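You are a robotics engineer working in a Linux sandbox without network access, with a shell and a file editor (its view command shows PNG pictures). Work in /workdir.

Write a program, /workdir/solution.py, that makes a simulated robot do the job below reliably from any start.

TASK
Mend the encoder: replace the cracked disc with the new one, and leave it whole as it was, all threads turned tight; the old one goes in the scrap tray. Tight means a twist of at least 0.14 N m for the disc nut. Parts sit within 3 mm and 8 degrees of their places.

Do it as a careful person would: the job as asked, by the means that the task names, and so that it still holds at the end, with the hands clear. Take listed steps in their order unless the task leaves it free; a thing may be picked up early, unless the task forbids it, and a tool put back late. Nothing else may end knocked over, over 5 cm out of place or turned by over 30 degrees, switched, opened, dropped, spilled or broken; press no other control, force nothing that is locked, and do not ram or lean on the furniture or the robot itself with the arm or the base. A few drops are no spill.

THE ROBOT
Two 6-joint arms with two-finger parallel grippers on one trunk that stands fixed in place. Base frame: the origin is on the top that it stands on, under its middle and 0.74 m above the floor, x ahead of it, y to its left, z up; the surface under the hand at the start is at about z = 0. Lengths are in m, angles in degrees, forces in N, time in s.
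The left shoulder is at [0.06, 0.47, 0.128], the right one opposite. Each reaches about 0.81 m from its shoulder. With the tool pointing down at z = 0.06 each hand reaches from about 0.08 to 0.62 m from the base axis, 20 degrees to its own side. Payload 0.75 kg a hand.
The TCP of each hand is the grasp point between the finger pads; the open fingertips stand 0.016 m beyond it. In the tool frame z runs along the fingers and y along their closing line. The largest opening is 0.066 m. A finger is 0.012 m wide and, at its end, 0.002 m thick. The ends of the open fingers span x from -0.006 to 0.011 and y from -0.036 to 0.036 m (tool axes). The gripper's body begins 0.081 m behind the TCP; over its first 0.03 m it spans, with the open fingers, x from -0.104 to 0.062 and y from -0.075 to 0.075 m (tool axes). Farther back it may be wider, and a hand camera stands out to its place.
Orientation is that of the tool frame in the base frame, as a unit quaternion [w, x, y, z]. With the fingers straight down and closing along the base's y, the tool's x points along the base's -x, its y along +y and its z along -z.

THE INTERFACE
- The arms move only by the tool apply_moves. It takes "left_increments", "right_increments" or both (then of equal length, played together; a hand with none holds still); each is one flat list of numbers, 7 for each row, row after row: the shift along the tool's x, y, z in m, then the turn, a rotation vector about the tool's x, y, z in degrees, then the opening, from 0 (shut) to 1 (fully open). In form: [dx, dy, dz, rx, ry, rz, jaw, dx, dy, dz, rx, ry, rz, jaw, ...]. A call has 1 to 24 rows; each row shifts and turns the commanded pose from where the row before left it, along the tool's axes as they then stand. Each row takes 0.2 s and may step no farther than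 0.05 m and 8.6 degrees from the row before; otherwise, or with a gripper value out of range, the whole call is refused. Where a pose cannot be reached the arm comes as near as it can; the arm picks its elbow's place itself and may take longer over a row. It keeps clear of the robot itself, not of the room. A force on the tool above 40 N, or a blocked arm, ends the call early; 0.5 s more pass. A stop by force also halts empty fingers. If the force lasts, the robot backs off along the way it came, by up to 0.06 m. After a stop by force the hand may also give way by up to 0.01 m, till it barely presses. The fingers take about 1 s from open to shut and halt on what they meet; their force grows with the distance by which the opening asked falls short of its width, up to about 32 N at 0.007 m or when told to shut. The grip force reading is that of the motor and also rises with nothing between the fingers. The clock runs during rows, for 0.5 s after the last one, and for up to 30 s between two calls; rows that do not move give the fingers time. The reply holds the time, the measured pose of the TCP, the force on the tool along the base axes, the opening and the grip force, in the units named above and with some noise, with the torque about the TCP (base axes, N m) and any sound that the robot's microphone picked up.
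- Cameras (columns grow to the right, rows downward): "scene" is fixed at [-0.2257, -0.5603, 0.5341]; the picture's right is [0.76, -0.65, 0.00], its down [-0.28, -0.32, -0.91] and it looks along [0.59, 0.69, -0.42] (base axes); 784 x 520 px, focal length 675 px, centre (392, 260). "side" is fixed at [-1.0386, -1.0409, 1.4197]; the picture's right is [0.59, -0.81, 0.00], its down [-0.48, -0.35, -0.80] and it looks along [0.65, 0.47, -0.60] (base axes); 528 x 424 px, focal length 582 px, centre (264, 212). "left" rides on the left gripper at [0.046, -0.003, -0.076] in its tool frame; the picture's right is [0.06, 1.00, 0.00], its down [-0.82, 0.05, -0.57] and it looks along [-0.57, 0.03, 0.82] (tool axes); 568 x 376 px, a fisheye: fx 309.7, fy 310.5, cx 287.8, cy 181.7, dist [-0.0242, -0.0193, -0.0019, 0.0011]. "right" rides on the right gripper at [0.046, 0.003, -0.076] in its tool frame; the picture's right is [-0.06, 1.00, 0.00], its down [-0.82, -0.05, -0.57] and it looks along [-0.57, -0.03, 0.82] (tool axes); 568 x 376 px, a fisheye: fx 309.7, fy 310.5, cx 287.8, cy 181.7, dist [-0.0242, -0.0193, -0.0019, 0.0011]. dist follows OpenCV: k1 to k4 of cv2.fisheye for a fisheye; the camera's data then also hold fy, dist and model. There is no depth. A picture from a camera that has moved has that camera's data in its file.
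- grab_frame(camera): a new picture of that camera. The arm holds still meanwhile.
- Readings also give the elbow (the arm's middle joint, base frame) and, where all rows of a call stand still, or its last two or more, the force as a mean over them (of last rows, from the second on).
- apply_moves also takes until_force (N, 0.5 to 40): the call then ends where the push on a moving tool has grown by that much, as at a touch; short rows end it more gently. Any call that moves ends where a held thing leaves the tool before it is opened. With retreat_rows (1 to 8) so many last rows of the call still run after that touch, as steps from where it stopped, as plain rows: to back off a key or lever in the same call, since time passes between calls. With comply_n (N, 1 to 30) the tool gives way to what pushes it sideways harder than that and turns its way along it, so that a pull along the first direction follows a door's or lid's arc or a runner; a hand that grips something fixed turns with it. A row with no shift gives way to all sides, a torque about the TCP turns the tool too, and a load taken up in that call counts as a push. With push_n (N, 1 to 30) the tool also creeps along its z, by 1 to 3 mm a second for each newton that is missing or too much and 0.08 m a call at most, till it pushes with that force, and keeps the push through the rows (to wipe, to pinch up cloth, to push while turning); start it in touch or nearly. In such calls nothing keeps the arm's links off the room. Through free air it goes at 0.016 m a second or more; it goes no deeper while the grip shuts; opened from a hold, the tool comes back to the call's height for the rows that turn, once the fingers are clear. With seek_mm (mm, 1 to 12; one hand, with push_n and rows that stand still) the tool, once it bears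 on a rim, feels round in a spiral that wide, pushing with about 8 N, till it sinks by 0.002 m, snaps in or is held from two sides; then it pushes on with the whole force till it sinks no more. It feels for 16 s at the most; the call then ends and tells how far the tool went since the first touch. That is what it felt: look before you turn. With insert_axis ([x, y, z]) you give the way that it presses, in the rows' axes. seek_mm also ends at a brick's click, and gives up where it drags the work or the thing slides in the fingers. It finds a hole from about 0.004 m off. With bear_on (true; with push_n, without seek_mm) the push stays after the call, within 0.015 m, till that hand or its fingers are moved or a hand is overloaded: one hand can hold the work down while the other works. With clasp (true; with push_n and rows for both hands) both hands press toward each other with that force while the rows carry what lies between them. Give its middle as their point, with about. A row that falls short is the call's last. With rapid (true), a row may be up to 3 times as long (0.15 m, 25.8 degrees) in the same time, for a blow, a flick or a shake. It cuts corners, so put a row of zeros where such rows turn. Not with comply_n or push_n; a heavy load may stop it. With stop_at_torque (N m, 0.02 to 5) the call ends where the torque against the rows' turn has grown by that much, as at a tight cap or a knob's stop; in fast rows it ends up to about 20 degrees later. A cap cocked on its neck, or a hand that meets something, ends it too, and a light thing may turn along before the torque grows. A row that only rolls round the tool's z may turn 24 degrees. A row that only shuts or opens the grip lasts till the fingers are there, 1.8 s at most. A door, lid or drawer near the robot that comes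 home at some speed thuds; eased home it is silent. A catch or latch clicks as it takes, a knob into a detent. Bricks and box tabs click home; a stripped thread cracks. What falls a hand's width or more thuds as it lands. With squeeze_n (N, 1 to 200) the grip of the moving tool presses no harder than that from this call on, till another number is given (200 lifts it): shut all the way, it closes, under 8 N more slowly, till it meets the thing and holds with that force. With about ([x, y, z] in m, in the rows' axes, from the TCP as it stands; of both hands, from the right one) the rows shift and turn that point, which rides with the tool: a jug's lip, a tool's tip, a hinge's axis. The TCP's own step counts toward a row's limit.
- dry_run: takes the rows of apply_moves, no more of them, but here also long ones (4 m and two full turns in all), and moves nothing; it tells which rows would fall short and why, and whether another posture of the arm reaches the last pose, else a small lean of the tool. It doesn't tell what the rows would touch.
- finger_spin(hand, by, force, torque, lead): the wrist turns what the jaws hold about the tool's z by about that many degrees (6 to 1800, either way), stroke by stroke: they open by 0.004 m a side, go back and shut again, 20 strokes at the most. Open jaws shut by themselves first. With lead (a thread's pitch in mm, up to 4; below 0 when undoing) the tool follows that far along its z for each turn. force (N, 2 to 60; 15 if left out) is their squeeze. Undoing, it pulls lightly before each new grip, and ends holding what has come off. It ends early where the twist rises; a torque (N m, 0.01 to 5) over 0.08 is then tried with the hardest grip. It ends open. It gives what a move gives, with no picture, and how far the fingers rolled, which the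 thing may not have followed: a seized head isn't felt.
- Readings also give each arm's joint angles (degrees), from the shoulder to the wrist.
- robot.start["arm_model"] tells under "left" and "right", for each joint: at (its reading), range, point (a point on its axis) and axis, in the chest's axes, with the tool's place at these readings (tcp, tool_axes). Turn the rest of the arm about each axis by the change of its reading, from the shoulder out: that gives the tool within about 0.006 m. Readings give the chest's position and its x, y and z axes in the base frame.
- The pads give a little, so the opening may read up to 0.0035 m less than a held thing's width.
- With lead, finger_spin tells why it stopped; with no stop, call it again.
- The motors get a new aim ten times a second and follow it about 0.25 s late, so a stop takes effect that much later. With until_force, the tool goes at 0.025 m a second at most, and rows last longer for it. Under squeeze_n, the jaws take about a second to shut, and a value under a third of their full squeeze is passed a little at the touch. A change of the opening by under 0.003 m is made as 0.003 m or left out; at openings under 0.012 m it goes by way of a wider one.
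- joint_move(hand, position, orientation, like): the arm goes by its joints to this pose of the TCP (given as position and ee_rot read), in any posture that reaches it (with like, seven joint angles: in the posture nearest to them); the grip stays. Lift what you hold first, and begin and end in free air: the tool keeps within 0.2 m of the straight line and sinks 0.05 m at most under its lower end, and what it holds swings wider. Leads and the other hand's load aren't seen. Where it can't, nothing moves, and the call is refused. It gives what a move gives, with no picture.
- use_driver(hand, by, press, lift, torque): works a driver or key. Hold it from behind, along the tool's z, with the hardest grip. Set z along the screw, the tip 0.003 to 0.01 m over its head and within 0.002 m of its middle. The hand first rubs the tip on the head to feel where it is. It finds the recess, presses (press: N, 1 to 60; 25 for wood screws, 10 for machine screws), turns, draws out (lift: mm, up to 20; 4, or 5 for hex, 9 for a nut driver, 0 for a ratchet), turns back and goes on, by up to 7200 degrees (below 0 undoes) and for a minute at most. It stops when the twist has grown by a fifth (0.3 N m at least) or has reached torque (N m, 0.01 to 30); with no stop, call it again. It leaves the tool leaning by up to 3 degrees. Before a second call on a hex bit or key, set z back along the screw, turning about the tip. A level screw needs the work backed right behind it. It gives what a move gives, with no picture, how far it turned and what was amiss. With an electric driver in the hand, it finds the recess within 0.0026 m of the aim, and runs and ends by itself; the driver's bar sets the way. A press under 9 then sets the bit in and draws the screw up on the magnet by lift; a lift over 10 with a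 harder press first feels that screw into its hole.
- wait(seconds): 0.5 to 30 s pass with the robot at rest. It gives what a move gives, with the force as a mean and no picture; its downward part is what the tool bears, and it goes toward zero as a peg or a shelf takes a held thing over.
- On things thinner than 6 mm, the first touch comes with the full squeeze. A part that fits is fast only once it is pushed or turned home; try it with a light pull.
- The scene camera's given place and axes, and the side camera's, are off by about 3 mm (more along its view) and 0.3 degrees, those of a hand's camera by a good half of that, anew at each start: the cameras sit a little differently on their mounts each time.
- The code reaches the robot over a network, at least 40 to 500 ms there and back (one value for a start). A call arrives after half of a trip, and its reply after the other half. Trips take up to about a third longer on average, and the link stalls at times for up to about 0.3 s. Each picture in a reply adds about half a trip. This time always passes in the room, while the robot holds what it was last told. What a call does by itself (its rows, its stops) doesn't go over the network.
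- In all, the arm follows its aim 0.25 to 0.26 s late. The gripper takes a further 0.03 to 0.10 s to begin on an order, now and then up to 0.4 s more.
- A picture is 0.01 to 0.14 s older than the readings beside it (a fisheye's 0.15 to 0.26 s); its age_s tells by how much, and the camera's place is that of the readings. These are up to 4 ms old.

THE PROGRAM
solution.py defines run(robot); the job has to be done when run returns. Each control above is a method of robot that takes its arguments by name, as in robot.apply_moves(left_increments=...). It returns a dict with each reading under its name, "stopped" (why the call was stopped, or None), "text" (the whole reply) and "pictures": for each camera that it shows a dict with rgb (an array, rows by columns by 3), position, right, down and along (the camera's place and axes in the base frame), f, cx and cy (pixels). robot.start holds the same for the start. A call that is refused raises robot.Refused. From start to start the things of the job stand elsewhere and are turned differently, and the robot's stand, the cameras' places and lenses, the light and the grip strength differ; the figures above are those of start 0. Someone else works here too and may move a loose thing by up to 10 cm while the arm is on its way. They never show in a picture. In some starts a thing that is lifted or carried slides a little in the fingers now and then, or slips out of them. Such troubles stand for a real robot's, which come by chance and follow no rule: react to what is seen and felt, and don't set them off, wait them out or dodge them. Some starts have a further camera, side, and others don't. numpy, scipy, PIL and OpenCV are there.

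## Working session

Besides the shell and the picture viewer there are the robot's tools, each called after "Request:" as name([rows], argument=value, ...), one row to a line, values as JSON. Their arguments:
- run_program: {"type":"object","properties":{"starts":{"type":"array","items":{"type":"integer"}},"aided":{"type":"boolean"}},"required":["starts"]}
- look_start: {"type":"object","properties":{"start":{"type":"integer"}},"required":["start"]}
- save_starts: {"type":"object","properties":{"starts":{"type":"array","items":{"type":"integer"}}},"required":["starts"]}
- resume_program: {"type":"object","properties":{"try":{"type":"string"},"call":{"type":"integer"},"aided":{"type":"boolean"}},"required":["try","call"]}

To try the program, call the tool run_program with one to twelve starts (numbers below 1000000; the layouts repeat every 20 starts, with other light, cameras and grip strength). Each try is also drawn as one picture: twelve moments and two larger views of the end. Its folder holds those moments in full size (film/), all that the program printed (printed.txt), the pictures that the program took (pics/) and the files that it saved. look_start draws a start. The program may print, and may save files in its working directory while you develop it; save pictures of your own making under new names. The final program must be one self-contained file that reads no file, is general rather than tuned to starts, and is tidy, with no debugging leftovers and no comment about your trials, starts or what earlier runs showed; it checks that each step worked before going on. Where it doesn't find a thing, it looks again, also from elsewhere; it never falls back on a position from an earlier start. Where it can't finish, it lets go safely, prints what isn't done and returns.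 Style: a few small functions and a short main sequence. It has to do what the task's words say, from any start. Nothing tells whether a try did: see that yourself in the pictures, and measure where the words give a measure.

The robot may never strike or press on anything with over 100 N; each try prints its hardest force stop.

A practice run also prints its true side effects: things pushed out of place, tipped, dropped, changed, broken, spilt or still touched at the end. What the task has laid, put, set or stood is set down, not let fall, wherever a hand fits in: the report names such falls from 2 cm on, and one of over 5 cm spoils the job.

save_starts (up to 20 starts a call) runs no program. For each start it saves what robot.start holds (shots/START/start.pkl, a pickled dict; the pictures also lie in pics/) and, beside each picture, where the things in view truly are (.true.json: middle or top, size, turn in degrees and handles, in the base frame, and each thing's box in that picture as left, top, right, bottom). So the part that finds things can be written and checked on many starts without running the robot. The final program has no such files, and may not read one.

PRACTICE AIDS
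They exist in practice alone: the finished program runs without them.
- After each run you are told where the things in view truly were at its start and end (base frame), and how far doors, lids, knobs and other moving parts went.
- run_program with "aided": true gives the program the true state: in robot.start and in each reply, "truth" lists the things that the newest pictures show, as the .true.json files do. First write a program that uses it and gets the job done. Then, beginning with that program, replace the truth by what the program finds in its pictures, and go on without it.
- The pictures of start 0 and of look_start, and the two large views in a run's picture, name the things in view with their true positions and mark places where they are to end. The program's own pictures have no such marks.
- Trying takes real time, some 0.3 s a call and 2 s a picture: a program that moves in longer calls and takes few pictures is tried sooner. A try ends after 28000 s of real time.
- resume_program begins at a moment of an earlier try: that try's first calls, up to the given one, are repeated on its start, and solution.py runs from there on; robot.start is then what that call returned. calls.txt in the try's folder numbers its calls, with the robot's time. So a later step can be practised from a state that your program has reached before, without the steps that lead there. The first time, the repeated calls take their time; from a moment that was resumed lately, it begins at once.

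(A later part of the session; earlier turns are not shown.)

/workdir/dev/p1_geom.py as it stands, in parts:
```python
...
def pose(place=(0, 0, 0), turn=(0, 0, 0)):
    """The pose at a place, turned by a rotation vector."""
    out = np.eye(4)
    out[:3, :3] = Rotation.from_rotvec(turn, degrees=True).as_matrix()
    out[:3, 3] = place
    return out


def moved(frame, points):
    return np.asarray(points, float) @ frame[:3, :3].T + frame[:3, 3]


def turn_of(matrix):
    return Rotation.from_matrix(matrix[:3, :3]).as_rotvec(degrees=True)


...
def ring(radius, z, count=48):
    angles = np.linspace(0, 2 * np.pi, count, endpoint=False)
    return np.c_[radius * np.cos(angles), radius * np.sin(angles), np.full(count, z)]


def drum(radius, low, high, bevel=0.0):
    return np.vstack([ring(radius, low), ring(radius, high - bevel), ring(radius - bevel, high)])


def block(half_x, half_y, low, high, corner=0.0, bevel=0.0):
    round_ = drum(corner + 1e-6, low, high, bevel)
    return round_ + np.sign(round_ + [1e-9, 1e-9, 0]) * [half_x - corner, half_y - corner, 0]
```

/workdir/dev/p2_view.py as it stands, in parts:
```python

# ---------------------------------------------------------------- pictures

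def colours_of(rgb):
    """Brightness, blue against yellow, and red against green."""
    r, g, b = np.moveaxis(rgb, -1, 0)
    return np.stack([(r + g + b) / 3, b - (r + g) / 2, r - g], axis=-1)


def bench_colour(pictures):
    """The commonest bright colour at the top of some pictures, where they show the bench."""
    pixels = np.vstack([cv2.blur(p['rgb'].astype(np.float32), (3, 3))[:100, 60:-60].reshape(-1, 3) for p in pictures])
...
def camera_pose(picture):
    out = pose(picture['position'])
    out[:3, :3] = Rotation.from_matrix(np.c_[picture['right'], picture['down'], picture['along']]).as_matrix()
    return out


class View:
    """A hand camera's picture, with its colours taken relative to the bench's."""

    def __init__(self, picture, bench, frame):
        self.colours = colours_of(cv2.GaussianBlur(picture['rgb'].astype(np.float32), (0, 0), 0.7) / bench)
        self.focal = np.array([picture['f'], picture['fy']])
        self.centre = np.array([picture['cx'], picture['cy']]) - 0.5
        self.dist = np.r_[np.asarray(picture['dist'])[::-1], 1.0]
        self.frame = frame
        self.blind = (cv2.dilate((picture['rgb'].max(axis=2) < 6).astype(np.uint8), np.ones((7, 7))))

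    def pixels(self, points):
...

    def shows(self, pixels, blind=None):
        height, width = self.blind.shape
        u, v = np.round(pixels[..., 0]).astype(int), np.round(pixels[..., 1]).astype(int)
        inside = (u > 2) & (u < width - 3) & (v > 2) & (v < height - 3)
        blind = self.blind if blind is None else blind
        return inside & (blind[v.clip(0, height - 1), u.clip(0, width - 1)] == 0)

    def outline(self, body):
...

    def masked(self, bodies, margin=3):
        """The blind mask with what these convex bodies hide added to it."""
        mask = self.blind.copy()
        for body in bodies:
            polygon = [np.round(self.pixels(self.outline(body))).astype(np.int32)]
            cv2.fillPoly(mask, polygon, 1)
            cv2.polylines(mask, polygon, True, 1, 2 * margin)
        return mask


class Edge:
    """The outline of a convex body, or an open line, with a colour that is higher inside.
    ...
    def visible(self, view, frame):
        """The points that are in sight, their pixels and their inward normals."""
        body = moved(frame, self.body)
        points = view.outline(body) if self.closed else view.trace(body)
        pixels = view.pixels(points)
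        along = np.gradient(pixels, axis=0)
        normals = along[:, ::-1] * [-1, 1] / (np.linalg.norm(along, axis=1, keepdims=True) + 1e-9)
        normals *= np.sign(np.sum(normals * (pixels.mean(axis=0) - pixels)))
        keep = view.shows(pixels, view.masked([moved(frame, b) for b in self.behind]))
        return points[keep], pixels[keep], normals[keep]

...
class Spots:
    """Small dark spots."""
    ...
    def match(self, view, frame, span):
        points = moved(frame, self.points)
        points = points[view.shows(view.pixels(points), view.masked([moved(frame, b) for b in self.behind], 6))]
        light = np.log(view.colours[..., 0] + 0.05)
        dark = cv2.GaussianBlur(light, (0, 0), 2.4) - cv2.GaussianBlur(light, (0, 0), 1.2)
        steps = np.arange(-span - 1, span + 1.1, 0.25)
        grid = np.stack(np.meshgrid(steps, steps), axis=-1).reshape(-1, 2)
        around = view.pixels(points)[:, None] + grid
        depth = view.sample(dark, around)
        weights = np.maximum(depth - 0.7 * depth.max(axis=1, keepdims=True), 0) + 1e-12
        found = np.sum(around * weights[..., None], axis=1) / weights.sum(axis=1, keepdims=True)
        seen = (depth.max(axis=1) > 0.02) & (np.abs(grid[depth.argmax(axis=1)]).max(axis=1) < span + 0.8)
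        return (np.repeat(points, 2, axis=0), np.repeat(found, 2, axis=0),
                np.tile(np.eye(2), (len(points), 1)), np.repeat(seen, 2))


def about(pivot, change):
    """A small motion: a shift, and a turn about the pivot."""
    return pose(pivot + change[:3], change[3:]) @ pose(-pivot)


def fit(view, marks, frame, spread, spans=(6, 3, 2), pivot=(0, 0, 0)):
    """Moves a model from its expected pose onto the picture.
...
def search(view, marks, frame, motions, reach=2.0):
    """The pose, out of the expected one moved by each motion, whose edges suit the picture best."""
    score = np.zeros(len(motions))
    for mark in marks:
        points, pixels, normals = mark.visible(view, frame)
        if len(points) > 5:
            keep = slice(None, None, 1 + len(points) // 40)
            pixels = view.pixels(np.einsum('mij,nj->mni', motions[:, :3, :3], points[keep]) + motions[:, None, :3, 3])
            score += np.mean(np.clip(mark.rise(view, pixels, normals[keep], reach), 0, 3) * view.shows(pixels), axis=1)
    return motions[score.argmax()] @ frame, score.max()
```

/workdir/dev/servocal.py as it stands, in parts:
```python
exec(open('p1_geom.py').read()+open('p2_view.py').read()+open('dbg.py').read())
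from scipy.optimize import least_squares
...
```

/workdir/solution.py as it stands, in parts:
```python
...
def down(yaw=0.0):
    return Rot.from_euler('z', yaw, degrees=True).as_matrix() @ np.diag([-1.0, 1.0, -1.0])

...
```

View /tmp/a.png

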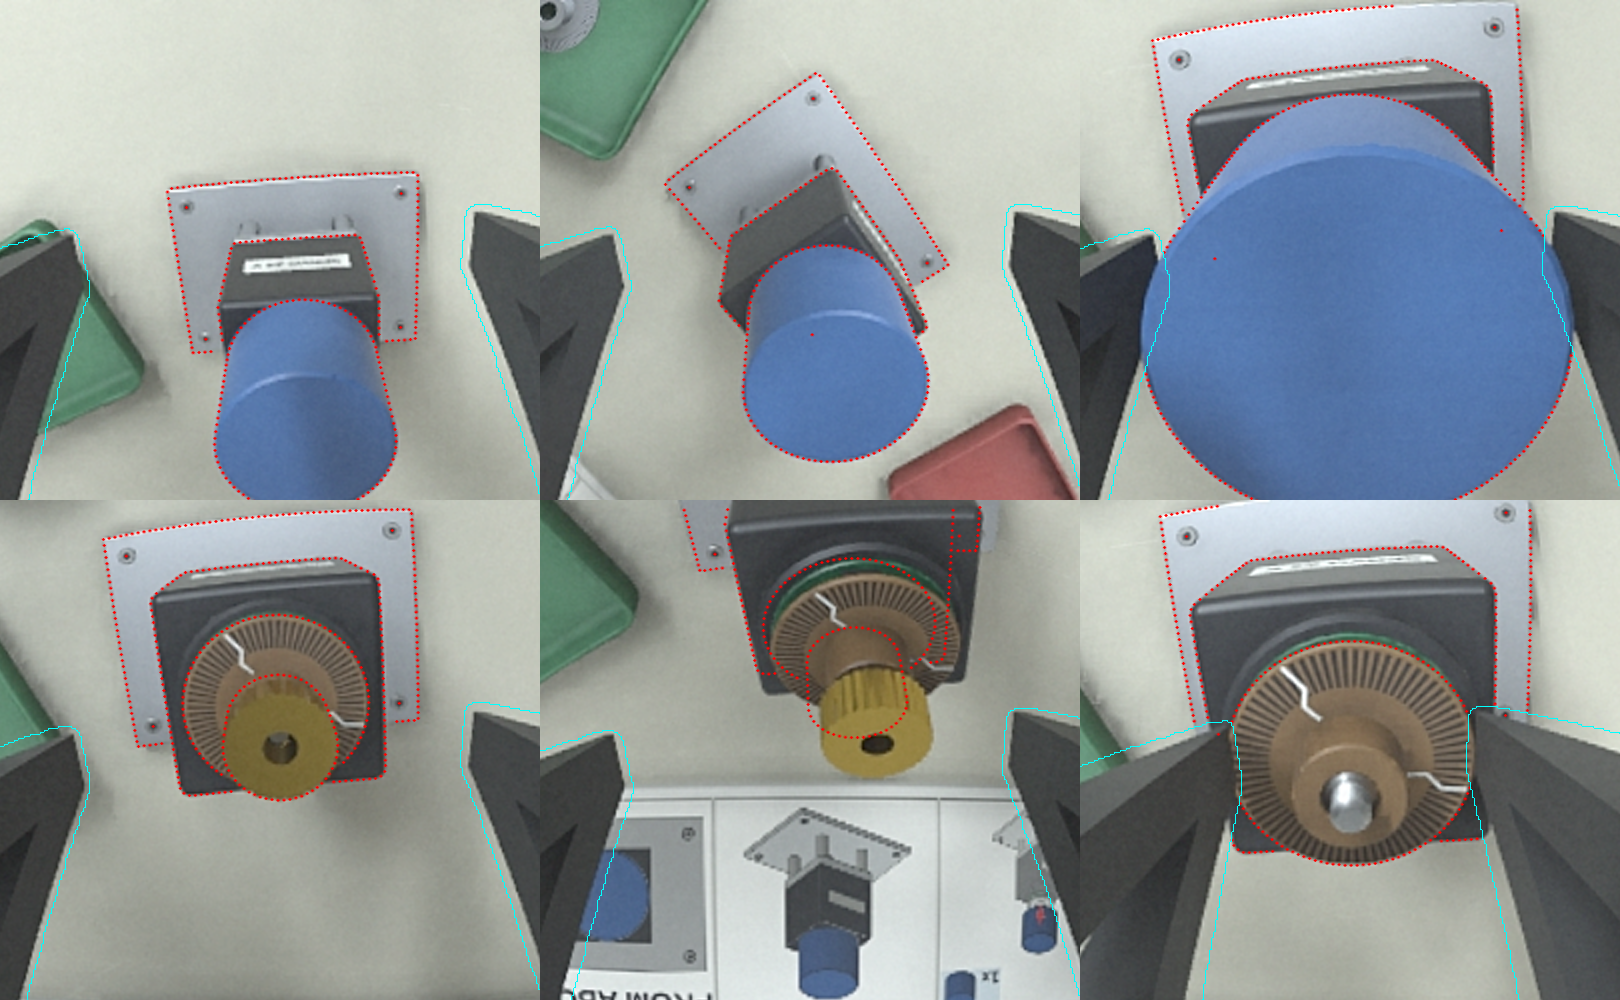

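```bash
cd /workdir/dev
python3 - <<'EOF'
s=open('p2_view.py').read()
s=s.replace('''    def __init__(self, picture, bench, frame):
''','''    def __init__(self, picture, bench, tool, mount, gap):
''')
s=s.replace('''        self.frame = frame
        self.blind = (cv2.dilate((picture['rgb'].max(axis=2) < 6).astype(np.uint8), np.ones((7, 7))))
''','''        self.mount, self.gap = mount, gap
        self.set_tool(tool)
        self.blind = cv2.dilate((picture['rgb'].max(axis=2) < 6).astype(np.uint8), np.ones((7, 7)))
        self.fingers = self.masked([moved(tool, (FINGER + [0, gap / 2, 0]) * [1, side, 1]) for side in (1, -1)])

    def set_tool(self, tool):
        self.tool, self.frame = tool, tool @ self.mount
''')
s=s.replace('''    def shows(self, pixels, blind=None):
        height, width = self.blind.shape
        u, v = np.round(pixels[..., 0]).astype(int), np.round(pixels[..., 1]).astype(int)
        inside = (u > 2) & (u < width - 3) & (v > 2) & (v < height - 3)
        blind = self.blind if blind is None else blind
        return inside & (blind[v.clip(0, height - 1), u.clip(0, width - 1)] == 0)
''','''    def shows(self, points, pixels, behind=(), margin=3):
        """Which points are in the picture, and hidden neither by the fingers nor by these bodies."""
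        height, width = self.blind.shape
        u, v = np.round(pixels[..., 0]).astype(int), np.round(pixels[..., 1]).astype(int)
        inside = (u > 2) & (u < width - 3) & (v > 2) & (v < height - 3)
        u, v = u.clip(0, width - 1), v.clip(0, height - 1)
        between = np.abs((points - self.tool[:3, 3]) @ self.tool[:3, 1]) < self.gap / 2 + 0.001
        return inside & (self.masked(behind, margin)[v, u] == 0) & (between | (self.fingers[v, u] == 0))
''')
s=s.replace("keep = view.shows(pixels, view.masked([moved(frame, b) for b in self.behind]))","keep = view.shows(points, pixels, [moved(frame, b) for b in self.behind])")
s=s.replace("points[view.shows(view.pixels(points), view.masked([moved(frame, b) for b in self.behind], 6))]","points[view.shows(points, view.pixels(points), [moved(frame, b) for b in self.behind], 6)]")
s=s.replace('''            pixels = view.pixels(np.einsum('mij,nj->mni', motions[:, :3, :3], points[keep]) + motions[:, None, :3, 3])
            score += np.mean(np.clip(mark.rise(view, pixels, normals[keep], reach), 0, 3) * view.shows(pixels), axis=1)
''','''            points = np.einsum('mij,nj->mni', motions[:, :3, :3], points[keep]) + motions[:, None, :3, 3]
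            pixels = view.pixels(points)
            rise = np.clip(mark.rise(view, pixels, normals[keep], reach), 0, 3)
            score += np.mean(rise * view.shows(points, pixels), axis=1)
''')
s=s.replace('''    def masked(self, bodies''','''    def from_above(self, z):
        """Brightness and the two tints on the MAP's cells at the level z, and which cells are in sight."""
        points = MAP + [0, 0, z]
        pixels = self.pixels(points).astype(np.float32)
        light, blue, red = np.moveaxis(cv2.remap(cv2.blur(self.colours, (2, 2)), pixels, None, cv2.INTER_LINEAR), -1, 0)
        steep = np.linalg.norm(points - self.frame[:3, 3], axis=-1) < 1.7 * (self.frame[2, 3] - z)
        return light, blue / (light + 0.03), red / (light + 0.03), steep & self.shows(points, pixels)

    def masked(self, bodies''')
s=s.replace("/ bench)","/ np.float32(bench))")
s=s.replace('''# ---------------------------------------------------------------- pictures

''','''# ---------------------------------------------------------------- pictures

CELL = 0.002
MAP = np.dstack([*np.meshgrid(np.arange(-0.12, 0.56, CELL), np.arange(-0.56, 0.56, CELL), indexing='ij')])
MAP = np.dstack([MAP, np.zeros(MAP.shape[:2])])
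FINGER = np.array([[0.0085, 0, 0.016], [-0.002, 0, 0.016], [0.0085, 0.0025, 0.016], [-0.016, 0, -0.055],
                   [0.0145, 0.03, -0.015], [0.024, 0.05, -0.045], [-0.016, 0.05, -0.06], [0.026, 0, -0.045]])


''')
open('p2_view.py','w').write(s)
EOF
cat > p3_models.py <<'EOF'

# ---------------------------------------------------------------- the servo and its parts

FINGERTIP = np.array([[0.0093, 0.012, 0.004], [0.0082, 0.002, 0.016], [0.0082, 0, 0.016],
                      [-0.0017, 0, 0.016], [-0.0038, 0, 0.004]])
MOTOR = block(0.028, 0.028, 0.0402, 0.1, 0.003, 0.0025)
PLATE = block(0.0446, 0.0596, 0, 0.006)
SCREWS = [(x, y, 0.0073) for x in (-0.0361, 0.0361) for y in (-0.0512, 0.0512)]
SHAFT_TOP = 0.135
PITCH = 0.001
TRAY_FLOOR = 0.004


def within(value, low, high, soft=0.06):
    return np.clip(np.minimum(value - low, high - value) / soft + 0.5, 0, 1)


def is_red(light, blue, red):
    return within(red, 0.4, 9)


def is_green(light, blue, red):
    return within(red, -9, -0.2) * within(blue, -9, 0.25)


def is_bench(light, blue, red):
    return within(blue, -0.07, 0.05, 0.03) * within(red, -0.06, 0.06, 0.03) * within(light, 0.42, 9)


def is_blue(light, blue, red):
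    return within(blue, 0.3, 9)


def is_brass(light, blue, red):
    return within(blue, -9, -0.4) * within(red, -0.05, 0.4)


def is_copper(light, blue, red):
    return within(blue, -0.42, -0.1) * within(red, 0.1, 0.4)


def is_steel(light, blue, red):
    grain = cv2.blur(np.abs(light - cv2.blur(light, (5, 5))), (3, 3)) / (light + 0.1)
    return np.maximum(within(blue, 0.04, 9, 0.04), within(grain, 0.04, 9, 0.04)) * within(red, -0.18, 0.1) * within(blue, -0.1, 0.3)


class Part:
    """A round part: its shape and looks, where it is gripped, and where it was last seen."""

    def __init__(self, name, bodies, marks, tint, width, grip, seat, fitted):
        self.name, self.bodies, self.marks, self.tint = name, bodies, marks, tint
        self.width, self.grip, self.seat, self.fitted = width, grip, seat, fitted
        self.radius, _, self.height = np.vstack(bodies).max(axis=0)
        self.place = None


def make_cover():
    body = drum(0.02745, 0, 0.046, 0.0003)
    return Part('cover', [body], [Edge(body, (0, 1, -1), 0.1)], is_blue, 0.055, 0.036, 0.1, True)


def make_nut():
    body = drum(0.01085, 0, 0.014)
    marks = [Edge(body, (0, -1, 0), 0.04), Edge(ring(0.0033, 0.014), (-1, 0, 0), 0.05)]
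    return Part('nut', [body], marks, is_brass, 0.0215, 0.0175, 0.127, True)


def make_disc(name, tint, fitted):
    plate, hub = drum(0.021, 0, 0.0012), drum(0.009, 0.0012, 0.014)
    marks = [Edge(plate, None, 0.06, [hub]), Edge(ring(0.0045, 0.014), None, 0.06),
             Edge(ring(0.009, 0.0137), None, 0.04), Edge(ring(0.0145, 0.0012), (1, 0, 0), 0.04, [hub], 4.0)]
    return Part(name, [plate, hub], marks, tint, 0.018, 0.0195, 0.113, fitted)


def servo_marks(cover_on):
    if cover_on:
        top = [drum(0.02745, 0.1, 0.146, 0.0003)]
    else:
        top = [drum(0.022, 0.105, 0.116), drum(0.012, 0.116, 0.149)]
    marks = [Edge(MOTOR, (-1, 0, 0), 0.1, top), Edge(PLATE, (0, 1, 0), 0.02, [MOTOR] + top, 3.0),
             Spots(SCREWS, [MOTOR] + top)]
    return marks + [Edge(top[0], (0, 1, -1), 0.1)] * cover_on

EOF
cat > p4_arm.py <<'EOF'

# ---------------------------------------------------------------- an arm

JOINTS = [0, 1, 3, 4, 5, 6]
FULL_OPENING = 0.066
DEAD_BAND = np.array([0.13, 1.0, 0.25, 0.17, 0.35, 0.22])
SAG = np.array([0, 0.7, -0.2, 0, 0, 0])
STRETCH = 0.59


class Dropped(Trouble):
    """What the hand held has left it."""


def upright(place, yaw=0.0):
    """A pose of the tool with the fingers straight down."""
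    return pose(place, (0, 0, yaw)) @ np.diag([-1.0, 1.0, -1.0, 1.0])


class Arm:
    """An arm, steered in true coordinates.

    Its joints truly stand at their readings plus a bias, which the pictures tell. Each sticks until
    its command leads it by its dead band; lead keeps track of where in that band the command lies.
    """

    def __init__(self, robot, hand):
        self.robot, self.hand = robot, hand
        model, chest = robot.start['arm_model'][hand], np.array(robot.start['chest position'])
        self.zero, self.points = np.array(model['at'])[JOINTS], np.array(model['point'])[JOINTS] + chest
        self.axes = np.array(model['axis'])[JOINTS]
        self.axes /= np.linalg.norm(self.axes, axis=1, keepdims=True)
        self.home = pose(model['tcp'] + chest, turn_of(np.array(model['tool_axes']).T))
        self.shoulder, self.side = self.points[1], np.sign(self.points[1, 1])
        self.bias, self.lead = np.zeros(6), np.zeros(6)
        self.opening, self.held, self.in_hand = FULL_OPENING, None, None
        self.read(robot.start)
        self.bench, self.mount = None, None

    def forward(self, joints):
        """The tool's pose at these joint angles, and how it moves per degree of each."""
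        chain, columns = np.eye(4), []
        for point, axis, angle in zip(self.points, self.axes, joints - self.zero):
            columns.append((moved(chain, point), chain[:3, :3] @ axis))
            chain = chain @ about(point, np.r_[0, 0, 0, axis * angle])
        tool = chain @ self.home
        return tool, np.array([np.r_[np.cross(axis, tool[:3, 3] - point), axis] for point, axis in columns]).T * np.pi / 180

    def inverse(self, target, joints):
        for _ in range(40):
            tool, slopes = self.forward(joints)
            miss = np.r_[target[:3, 3] - tool[:3, 3], np.radians(turn_of(target @ np.linalg.inv(tool)))]
            if np.linalg.norm(miss) < 1e-6:
                break
            step = np.linalg.solve(slopes.T @ slopes + 1e-8 * np.eye(6), slopes.T @ miss)
            joints = joints + step * min(1, 15 / np.abs(step).max())
            joints[2] = max(joints[2], 5)
        return joints

    def read(self, reply):
        w, x, y, z = reply[self.hand + '_ee_rot']
        self.reading = pose(reply[self.hand + '_position'], Rotation.from_quat([x, y, z, w]).as_rotvec(degrees=True))
        self.joints = self.inverse(self.reading, np.array(reply[self.hand + '_joint angles'])[JOINTS])
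        self.gap = reply[self.hand + '_finger_gap']
        self.force = np.array(reply[self.hand + '_wrist_force'])
        self.twist = np.array(reply[self.hand + '_wrist_torque']) @ self.reading[:3, 2]
        self.stopped, self.text = reply['stopped'], reply['text']

    @property
    def tool(self):
        return self.forward(self.joints + self.bias)[0]

    @property
    def place(self):
        return self.tool[:3, 3]

    def reaches(self, target, stretch=STRETCH):
        wrist = moved(target @ np.linalg.inv(self.home), self.points[4])
        return 0.2 < np.linalg.norm(wrist - self.shoulder) < stretch

    def leaned(self, target):
        """The pose, with the tool leaning outward as far as the arm needs to get there."""
        across = np.cross(target[:3, 3] - self.shoulder, [0, 0, 1])
        for angle in range(0, 46, 3):
            out = about(target[:3, 3], np.r_[0, 0, 0, angle * across / np.linalg.norm(across)]) @ target
            if self.reaches(out):
                break
        return out

    def play(self, rows, free=True, **options):
        """Runs rows of six increments and an opening, and notes how far the command then leads."""
        before, command = self.joints, self.joints + self.lead - SAG
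        flat = [float(value) for row in rows for value in (*row[:6], np.clip(row[6] / FULL_OPENING, 0, 1))]
        self.read(self.robot.apply_moves(**{self.hand + '_increments': flat}, **options))
        frame = self.forward(command)[0]
        for row in rows:
            frame = frame @ pose(row[:3], row[3:6])
        self.lead = self.inverse(frame, self.joints) - self.joints + SAG
        if self.stopped:
            self.lead = SAG.copy() if 'measured one' in self.stopped else self.lead.clip(-DEAD_BAND, DEAD_BAND)
        elif free:
            self.lead = self.lead.clip(-DEAD_BAND, DEAD_BAND)
        if self.held and self.gap < self.held.width - 0.006:
            part, self.held = self.held, None
            raise Dropped(f'the {part.name} slipped out of the fingers')

    def shift(self, target, speed=0.04, rest=2, **options):
        """One straight move toward a pose, with the dead bands taken up first."""
        goal = self.inverse(target, self.joints + self.bias) - self.bias
        lead = np.where(np.abs(goal - self.joints) > 0.06, np.sign(goal - self.joints) * DEAD_BAND, self.lead)
        now, taut, end = (self.forward(q - SAG)[0] for q in (self.joints + self.lead, self.joints + lead, goal + lead))
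        way, turn = end[:3, 3] - taut[:3, 3], turn_of(end @ np.linalg.inv(taut))
        count = int(np.ceil(max(np.linalg.norm(way) / speed, np.linalg.norm(turn) / 7, 1e-3)))
        steps = np.r_[np.ones(count), [0.5, 0.2] if np.linalg.norm(way) > 0.015 else []]
        frames = [now] + [pose(now[:3, 3] + 0.5 * (taut - now)[:3, 3], turn_of(taut))] * int(np.linalg.norm((taut - now)[:3, 3]) > 0.04)
        frames += [about(taut[:3, 3], np.r_[way, turn] * share) @ taut for share in np.r_[0, np.cumsum(steps)] / steps.sum()]
        changes = [np.linalg.inv(a) @ b for a, b in zip(frames, frames[1:])] + [np.eye(4)] * rest
        rows = [[*change[:3, 3], *turn_of(change), self.opening] for change in changes]
        for first in range(0, len(rows), 24):
            self.play(rows[first:first + 24], **options)
            if self.stopped:
                break

    def miss(self, target):
        """How far the tool is from a pose: across, in height, and in angle."""
        off = self.place - target[:3, 3]
        return np.hypot(*off[:2]), abs(off[2]), np.linalg.norm(turn_of(target @ np.linalg.inv(self.tool)))

    def go(self, target, across=0.002, height=0.003, angle=2.0, tries=5, **options):
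        """Moves until the tool reads to be at the pose."""
        for _ in range(tries):
            if np.all(np.less(self.miss(target), (across, height, angle))):
                return True
            self.shift(target, **options)
            if self.stopped:
                return False
        return np.all(np.less(self.miss(target), (across, height, angle)))

    def jaws(self, opening, **options):
        self.opening = opening
        self.play([[0, 0, 0, 0, 0, 0, opening]], **options)

    def picture(self):
        return self.robot.grab_frame(camera=self.hand)['pictures'][self.hand]

    def calibrate(self, shots):
        """Learns the bench's colour and, from the fingertips, the camera's true place on the hand."""
        pictures = [picture for picture, _ in shots]
        mounts = [np.linalg.inv(self.forward(joints)[0]) @ camera_pose(picture) for picture, joints in shots]
        self.bench = bench_colour(pictures)
        self.mount = pose(np.median([m[:3, 3] for m in mounts], axis=0), np.median([turn_of(m) for m in mounts], axis=0))
        lightest = dict(pictures[0], rgb=np.max([p['rgb'] for p in pictures], axis=0))
        view = View(lightest, self.bench, np.eye(4), self.mount, self.gap)
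        view.fingers[:] = 0
        tips = [Edge((FINGERTIP + [0, self.gap / 2, 0]) * [1, side, 1], (-1, 0, 0), 0.15, noise=1.0, closed=False) for side in (1, -1)]
        steps = np.arange(-0.006, 0.0061, 0.0005)
        seen, _ = search(view, tips, np.eye(4), np.array([pose((x, y, 0)) for x in steps for y in steps]))
        seen, agree = fit(view, tips, seen, [0.002, 0.002, 0.002, 0, 0, 0], (4, 3, 2))
        if min(agree) > 0.6:
            self.mount = np.linalg.inv(seen) @ self.mount

    def view(self, picture, joints):
        return View(picture, self.bench, self.forward(joints + self.bias)[0], self.mount, self.gap)

    def look(self):
        return self.view(self.picture(), self.joints)

EOF
cat > devwrap.py <<'EOF'


# ---- practice only
import pickle, atexit, time as _time
np.set_printoptions(suppress=True, precision=2, linewidth=220)
DEV = dict(calls=[], views=[], truth={}, clock=0)
class Logged:
    def __init__(s, robot):
        s.robot, s.start, s.Refused = robot, robot.start, robot.Refused
        DEV['start'] = {k: v for k, v in robot.start.items() if k != 'pictures'}
        s.note(robot.start)
    def note(s, r):
        for t in r.get('truth') or []: DEV['truth'][t['name']] = t
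        DEV['clock'] = r.get('clock', DEV['clock'])
    def __getattr__(s, name):
        def call(**kw):
            r = getattr(s.robot, name)(**kw); s.note(r)
            DEV['calls'].append((name, kw, {k: v for k, v in r.items() if k != 'pictures'}))
            extra = [l for l in r['text'].split('\n') if l.startswith(('heard', 'stopped'))]
            if extra: say('  #', len(DEV['calls']), ' | '.join(extra)[:150])
            return r
        return call
def say(*a): print(f"[{DEV['clock']:.0f}s #{len(DEV['calls'])}]", *a)
def true(name):
    t = DEV['truth'].get(name); return t and (t['centre'], t['yaw'], t['tilt'])
_look = Arm.view
def _view(self, picture, joints):
    v = _look(self, picture, joints)
    v.number = len(DEV['views'])
    DEV['views'].append(dict(picture=dict(picture, rgb=cv2.imencode('.png', picture['rgb'])[1]), bench=self.bench, tool=v.tool, mount=self.mount, gap=self.gap, hand=self.hand, joints=joints, bias=self.bias, call=len(DEV['calls']),
                             held=self.held and self.held.name, in_hand=self.in_hand, truth=dict(DEV['truth'])))
    return v
Arm.view = _view
_shift = Arm.shift
DEV['shifts'] = []
def _logged_shift(self, target, *a, **k):
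    q0, l0 = self.joints, self.lead; goal = self.inverse(target, self.joints + self.bias) - self.bias
    try: _shift(self, target, *a, **k)
    finally: DEV['shifts'].append(dict(hand=self.hand, q0=q0, lead0=l0, goal=goal, q1=self.joints, lead1=self.lead, off=self.place - target[:3, 3], k=k, stopped=self.stopped, call=len(DEV['calls']), F=self.force))
Arm.shift = _logged_shift
_run = run
def run(robot):
    try: _run(Logged(robot))
    finally: pickle.dump(DEV, open('dev.pkl', 'wb'))
EOF
cat > e9.py <<'EOF'
def run(robot):
    rng=np.random.default_rng(0)
    arms=[Arm(robot,h) for h in ('right','left')]
    for a in arms: a.shift(upright((0.25,0.33*a.side,0.28)))
    for a in arms:
        shots=[]
        for x in (0.29,0.19,0.09):
            a.shift(upright((x,0.13*a.side,0.27)), rest=3); shots.append((a.picture(),a.joints))
        a.calibrate(shots); say(a.mount[:3,3]*1000, a.bench)
        for s in shots: a.view(*s)
        a.shift(upright((0.25,0.33*a.side,0.28)))
    for a in arms:
      for base in ((0.25,0.04*a.side,0.2),) if a.side>0 else ((0.25,-0.04,0.19),(0.15,-0.25,0.12)):
        for k in range(6):
            T=upright(np.array(base)+rng.normal(size=3)*[.002,.002,.004]+[0,0,0.01*(k%2)])
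            ok=a.go(T,0.0005,0.001,0.6,tries=6); say(a.hand,ok,np.array(a.miss(T))*[1000,1000,1])
      a.shift(upright((0.2,0.25*a.side,0.25)))
EOF
cat p1_geom.py p2_view.py p3_models.py p4_arm.py e9.py devwrap.py > ../solution.py
```

```text
(no output)
```

Request:
run_program(starts=[1,6,16], aided=true)

```text
start 1: the program ran to its end; ended at 198 s after 117 calls; force stops 0; side effects: none; picture: runs/012_start1/film.png
truly, at the start (base frame, m): new disc middle [0.247, -0.22, 0.011], turned -74.0 degrees; encoder cover middle [0.275, -0.02, 0.123], turned -90.0 degrees; scrap top [0.285, 0.21, 0.004], turned -90.0 degrees; leaflet middle [0.488, -0.064, 0.133], turned -95.0 degrees; spares tray middle [0.247, -0.22, 0.01], turned -74.0 degrees; scrap tray middle [0.285, 0.21, 0.01], turned -90.0 degrees
truly, at the end (base frame, m): new disc middle [0.247, -0.22, 0.011], turned -74.0 degrees; encoder cover middle [0.275, -0.02, 0.123], turned -90.0 degrees; scrap top [0.285, 0.21, 0.004], turned -90.0 degrees; spares tray middle [0.247, -0.22, 0.01], turned -74.0 degrees; scrap tray middle [0.285, 0.21, 0.01], turned -90.0 degrees; leaflet middle [0.488, -0.064, 0.133], turned -95.0 degrees
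[15s #8] [ 46.19   1.68 -77.01] [200.78 186.89 161.67]
[27s #15] [ 46.43  -3.4  -72.75] [182.44 180.33 163.78]
[42s #22] right False [1.65 0.76 0.43]
[51s #28] right False [1.84 0.55 0.16]
[61s #34] right False [2.07 0.01 0.36]
[70s #40] right False [0.83 1.57 0.26]
[73s #42] right True [0.47 0.68 0.43]
[81s #47] right True [0.39 0.13 0.26]
[92s #53] right True [0.45 0.29 0.2 ]
[102s #59] right False [2.03 1.41 0.36]
[111s #65] right False [0.52 1.17 0.36]
[120s #71] right False [1.87 1.38 0.16]
[130s #77] right False [0.56 2.54 0.53]
[139s #83] right False [1.07 1.78 0.43]
[153s #90] left False [1.97 0.24 0.43]
[162s #96] left False [1.98 0.16 0.5 ]
[172s #102] left False [1.3  1.84 0.34]
[182s #108] left False [1.81 2.24 0.8 ]
[189s #112] left True [0.26 0.97 0.28]
[195s #116] left True [0.48 0.57 0.28]

start 6: the program ran to its end; ended at 187 s after 119 calls; force stops 0; side effects: none; picture: runs/012_start6/film.png
truly, at the start (base frame, m): new disc middle [0.165, -0.063, 0.011], turned -68.0 degrees; encoder cover middle [0.275, 0.03, 0.123], turned -90.0 degrees; scrap top [0.285, 0.26, 0.004], turned -90.0 degrees; scrap tray middle [0.285, 0.26, 0.01], turned -90.0 degrees; leaflet middle [0.53, 0.122, 0.133], turned -110.0 degrees
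truly, at the end (base frame, m): new disc middle [0.165, -0.063, 0.011], turned -68.0 degrees; encoder cover middle [0.275, 0.03, 0.123], turned -90.0 degrees; scrap top [0.285, 0.26, 0.004], turned -90.0 degrees; scrap tray middle [0.285, 0.26, 0.01], turned -90.0 degrees; spares tray middle [0.165, -0.063, 0.01], turned -68.0 degrees; leaflet middle [0.53, 0.122, 0.133], turned -110.0 degrees
[13s #8] [ 45.43   3.16 -76.12] [244.33 230.22 192.22]
[25s #15] [ 47.73  -3.58 -75.37] [232.   211.67 176.33]
[39s #22] right False [1.74 0.96 0.53]
[47s #28] right False [1.4  0.05 0.23]
[56s #34] right False [0.32 2.91 0.41]
[65s #40] right False [1.68 0.33 0.47]
[74s #46] right False [1.07 1.72 0.  ]
[83s #52] right False [0.86 1.23 0.16]
[92s #57] right True [0.18 0.41 0.49]
[96s #60] right True [0.19 0.51 0.28]
[105s #66] right False [1.48 1.87 0.68]
[114s #72] right False [1.08 1.98 0.62]
[122s #78] right True [0.47 0.84 0.28]
[131s #84] right False [0.43 1.52 0.34]
[144s #91] left False [3.17 2.16 0.9 ]
[153s #97] left False [2.02 0.96 0.65]
[162s #103] left True [0.13 0.64 0.26]
[171s #109] left False [0.81 0.56 0.16]
[177s #113] left True [0.2  0.07 0.16]
[184s #118] left True [0.24 0.47 0.32]

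start 16: the program ran to its end; ended at 161 s after 107 calls; force stops 0; side effects: none; picture: runs/012_start16/film.png
truly, at the start (base frame, m): new disc middle [0.188, -0.235, 0.011], turned -108.0 degrees; encoder cover middle [0.125, -0.02, 0.123], turned -90.0 degrees; scrap top [0.135, 0.21, 0.004], turned -90.0 degrees; leaflet middle [0.413, -0.121, 0.133], turned -91.0 degrees; spares tray middle [0.188, -0.235, 0.01], turned -108.0 degrees; scrap tray middle [0.135, 0.21, 0.01], turned -90.0 degrees
truly, at the end (base frame, m): new disc middle [0.188, -0.235, 0.011], turned -108.0 degrees; encoder cover middle [0.125, -0.02, 0.123], turned -90.0 degrees; scrap top [0.135, 0.21, 0.004], turned -90.0 degrees; spares tray middle [0.188, -0.235, 0.01], turned -108.0 degrees; scrap tray middle [0.135, 0.21, 0.01], turned -90.0 degrees; leaflet middle [0.413, -0.121, 0.133], turned -91.0 degrees; calculator middle [0.455, 0.45, 0.01], turned -99.0 degrees
[13s #8] [ 46.94   1.75 -75.69] [185.44 169.89 152.11]
[24s #15] [ 46.34  -2.59 -76.57] [188.67 180.67 164.11]
[32s #18] right True [0.35 0.64 0.16]
[40s #24] right False [1.9  0.65 0.5 ]
[49s #30] right False [0.54 0.59 0.11]
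[57s #36] right True [0.35 0.86 0.16]
[64s #41] right True [0.27 0.62 0.28]
[67s #43] right True [0.47 0.67 0.38]
[77s #49] right False [0.82 2.21 0.8 ]
[85s #55] right False [0.46 0.91 0.73]
[86s #56] right True [0.3  0.27 0.36]
[94s #62] right False [1.12 0.58 0.16]
[103s #68] right False [1.02 1.34 0.62]
[111s #74] right False [0.5  0.72 0.63]
[118s #77] left True [0.45 0.54 0.28]
[126s #83] left False [1.04 0.56 0.32]
[133s #88] left True [0.45 0.54 0.47]
[142s #94] left False [1.33 0.66 0.49]
[150s #100] left False [1.87 1.07 0.58]
[158s #106] left True [0.16 0.77 0.36]
```

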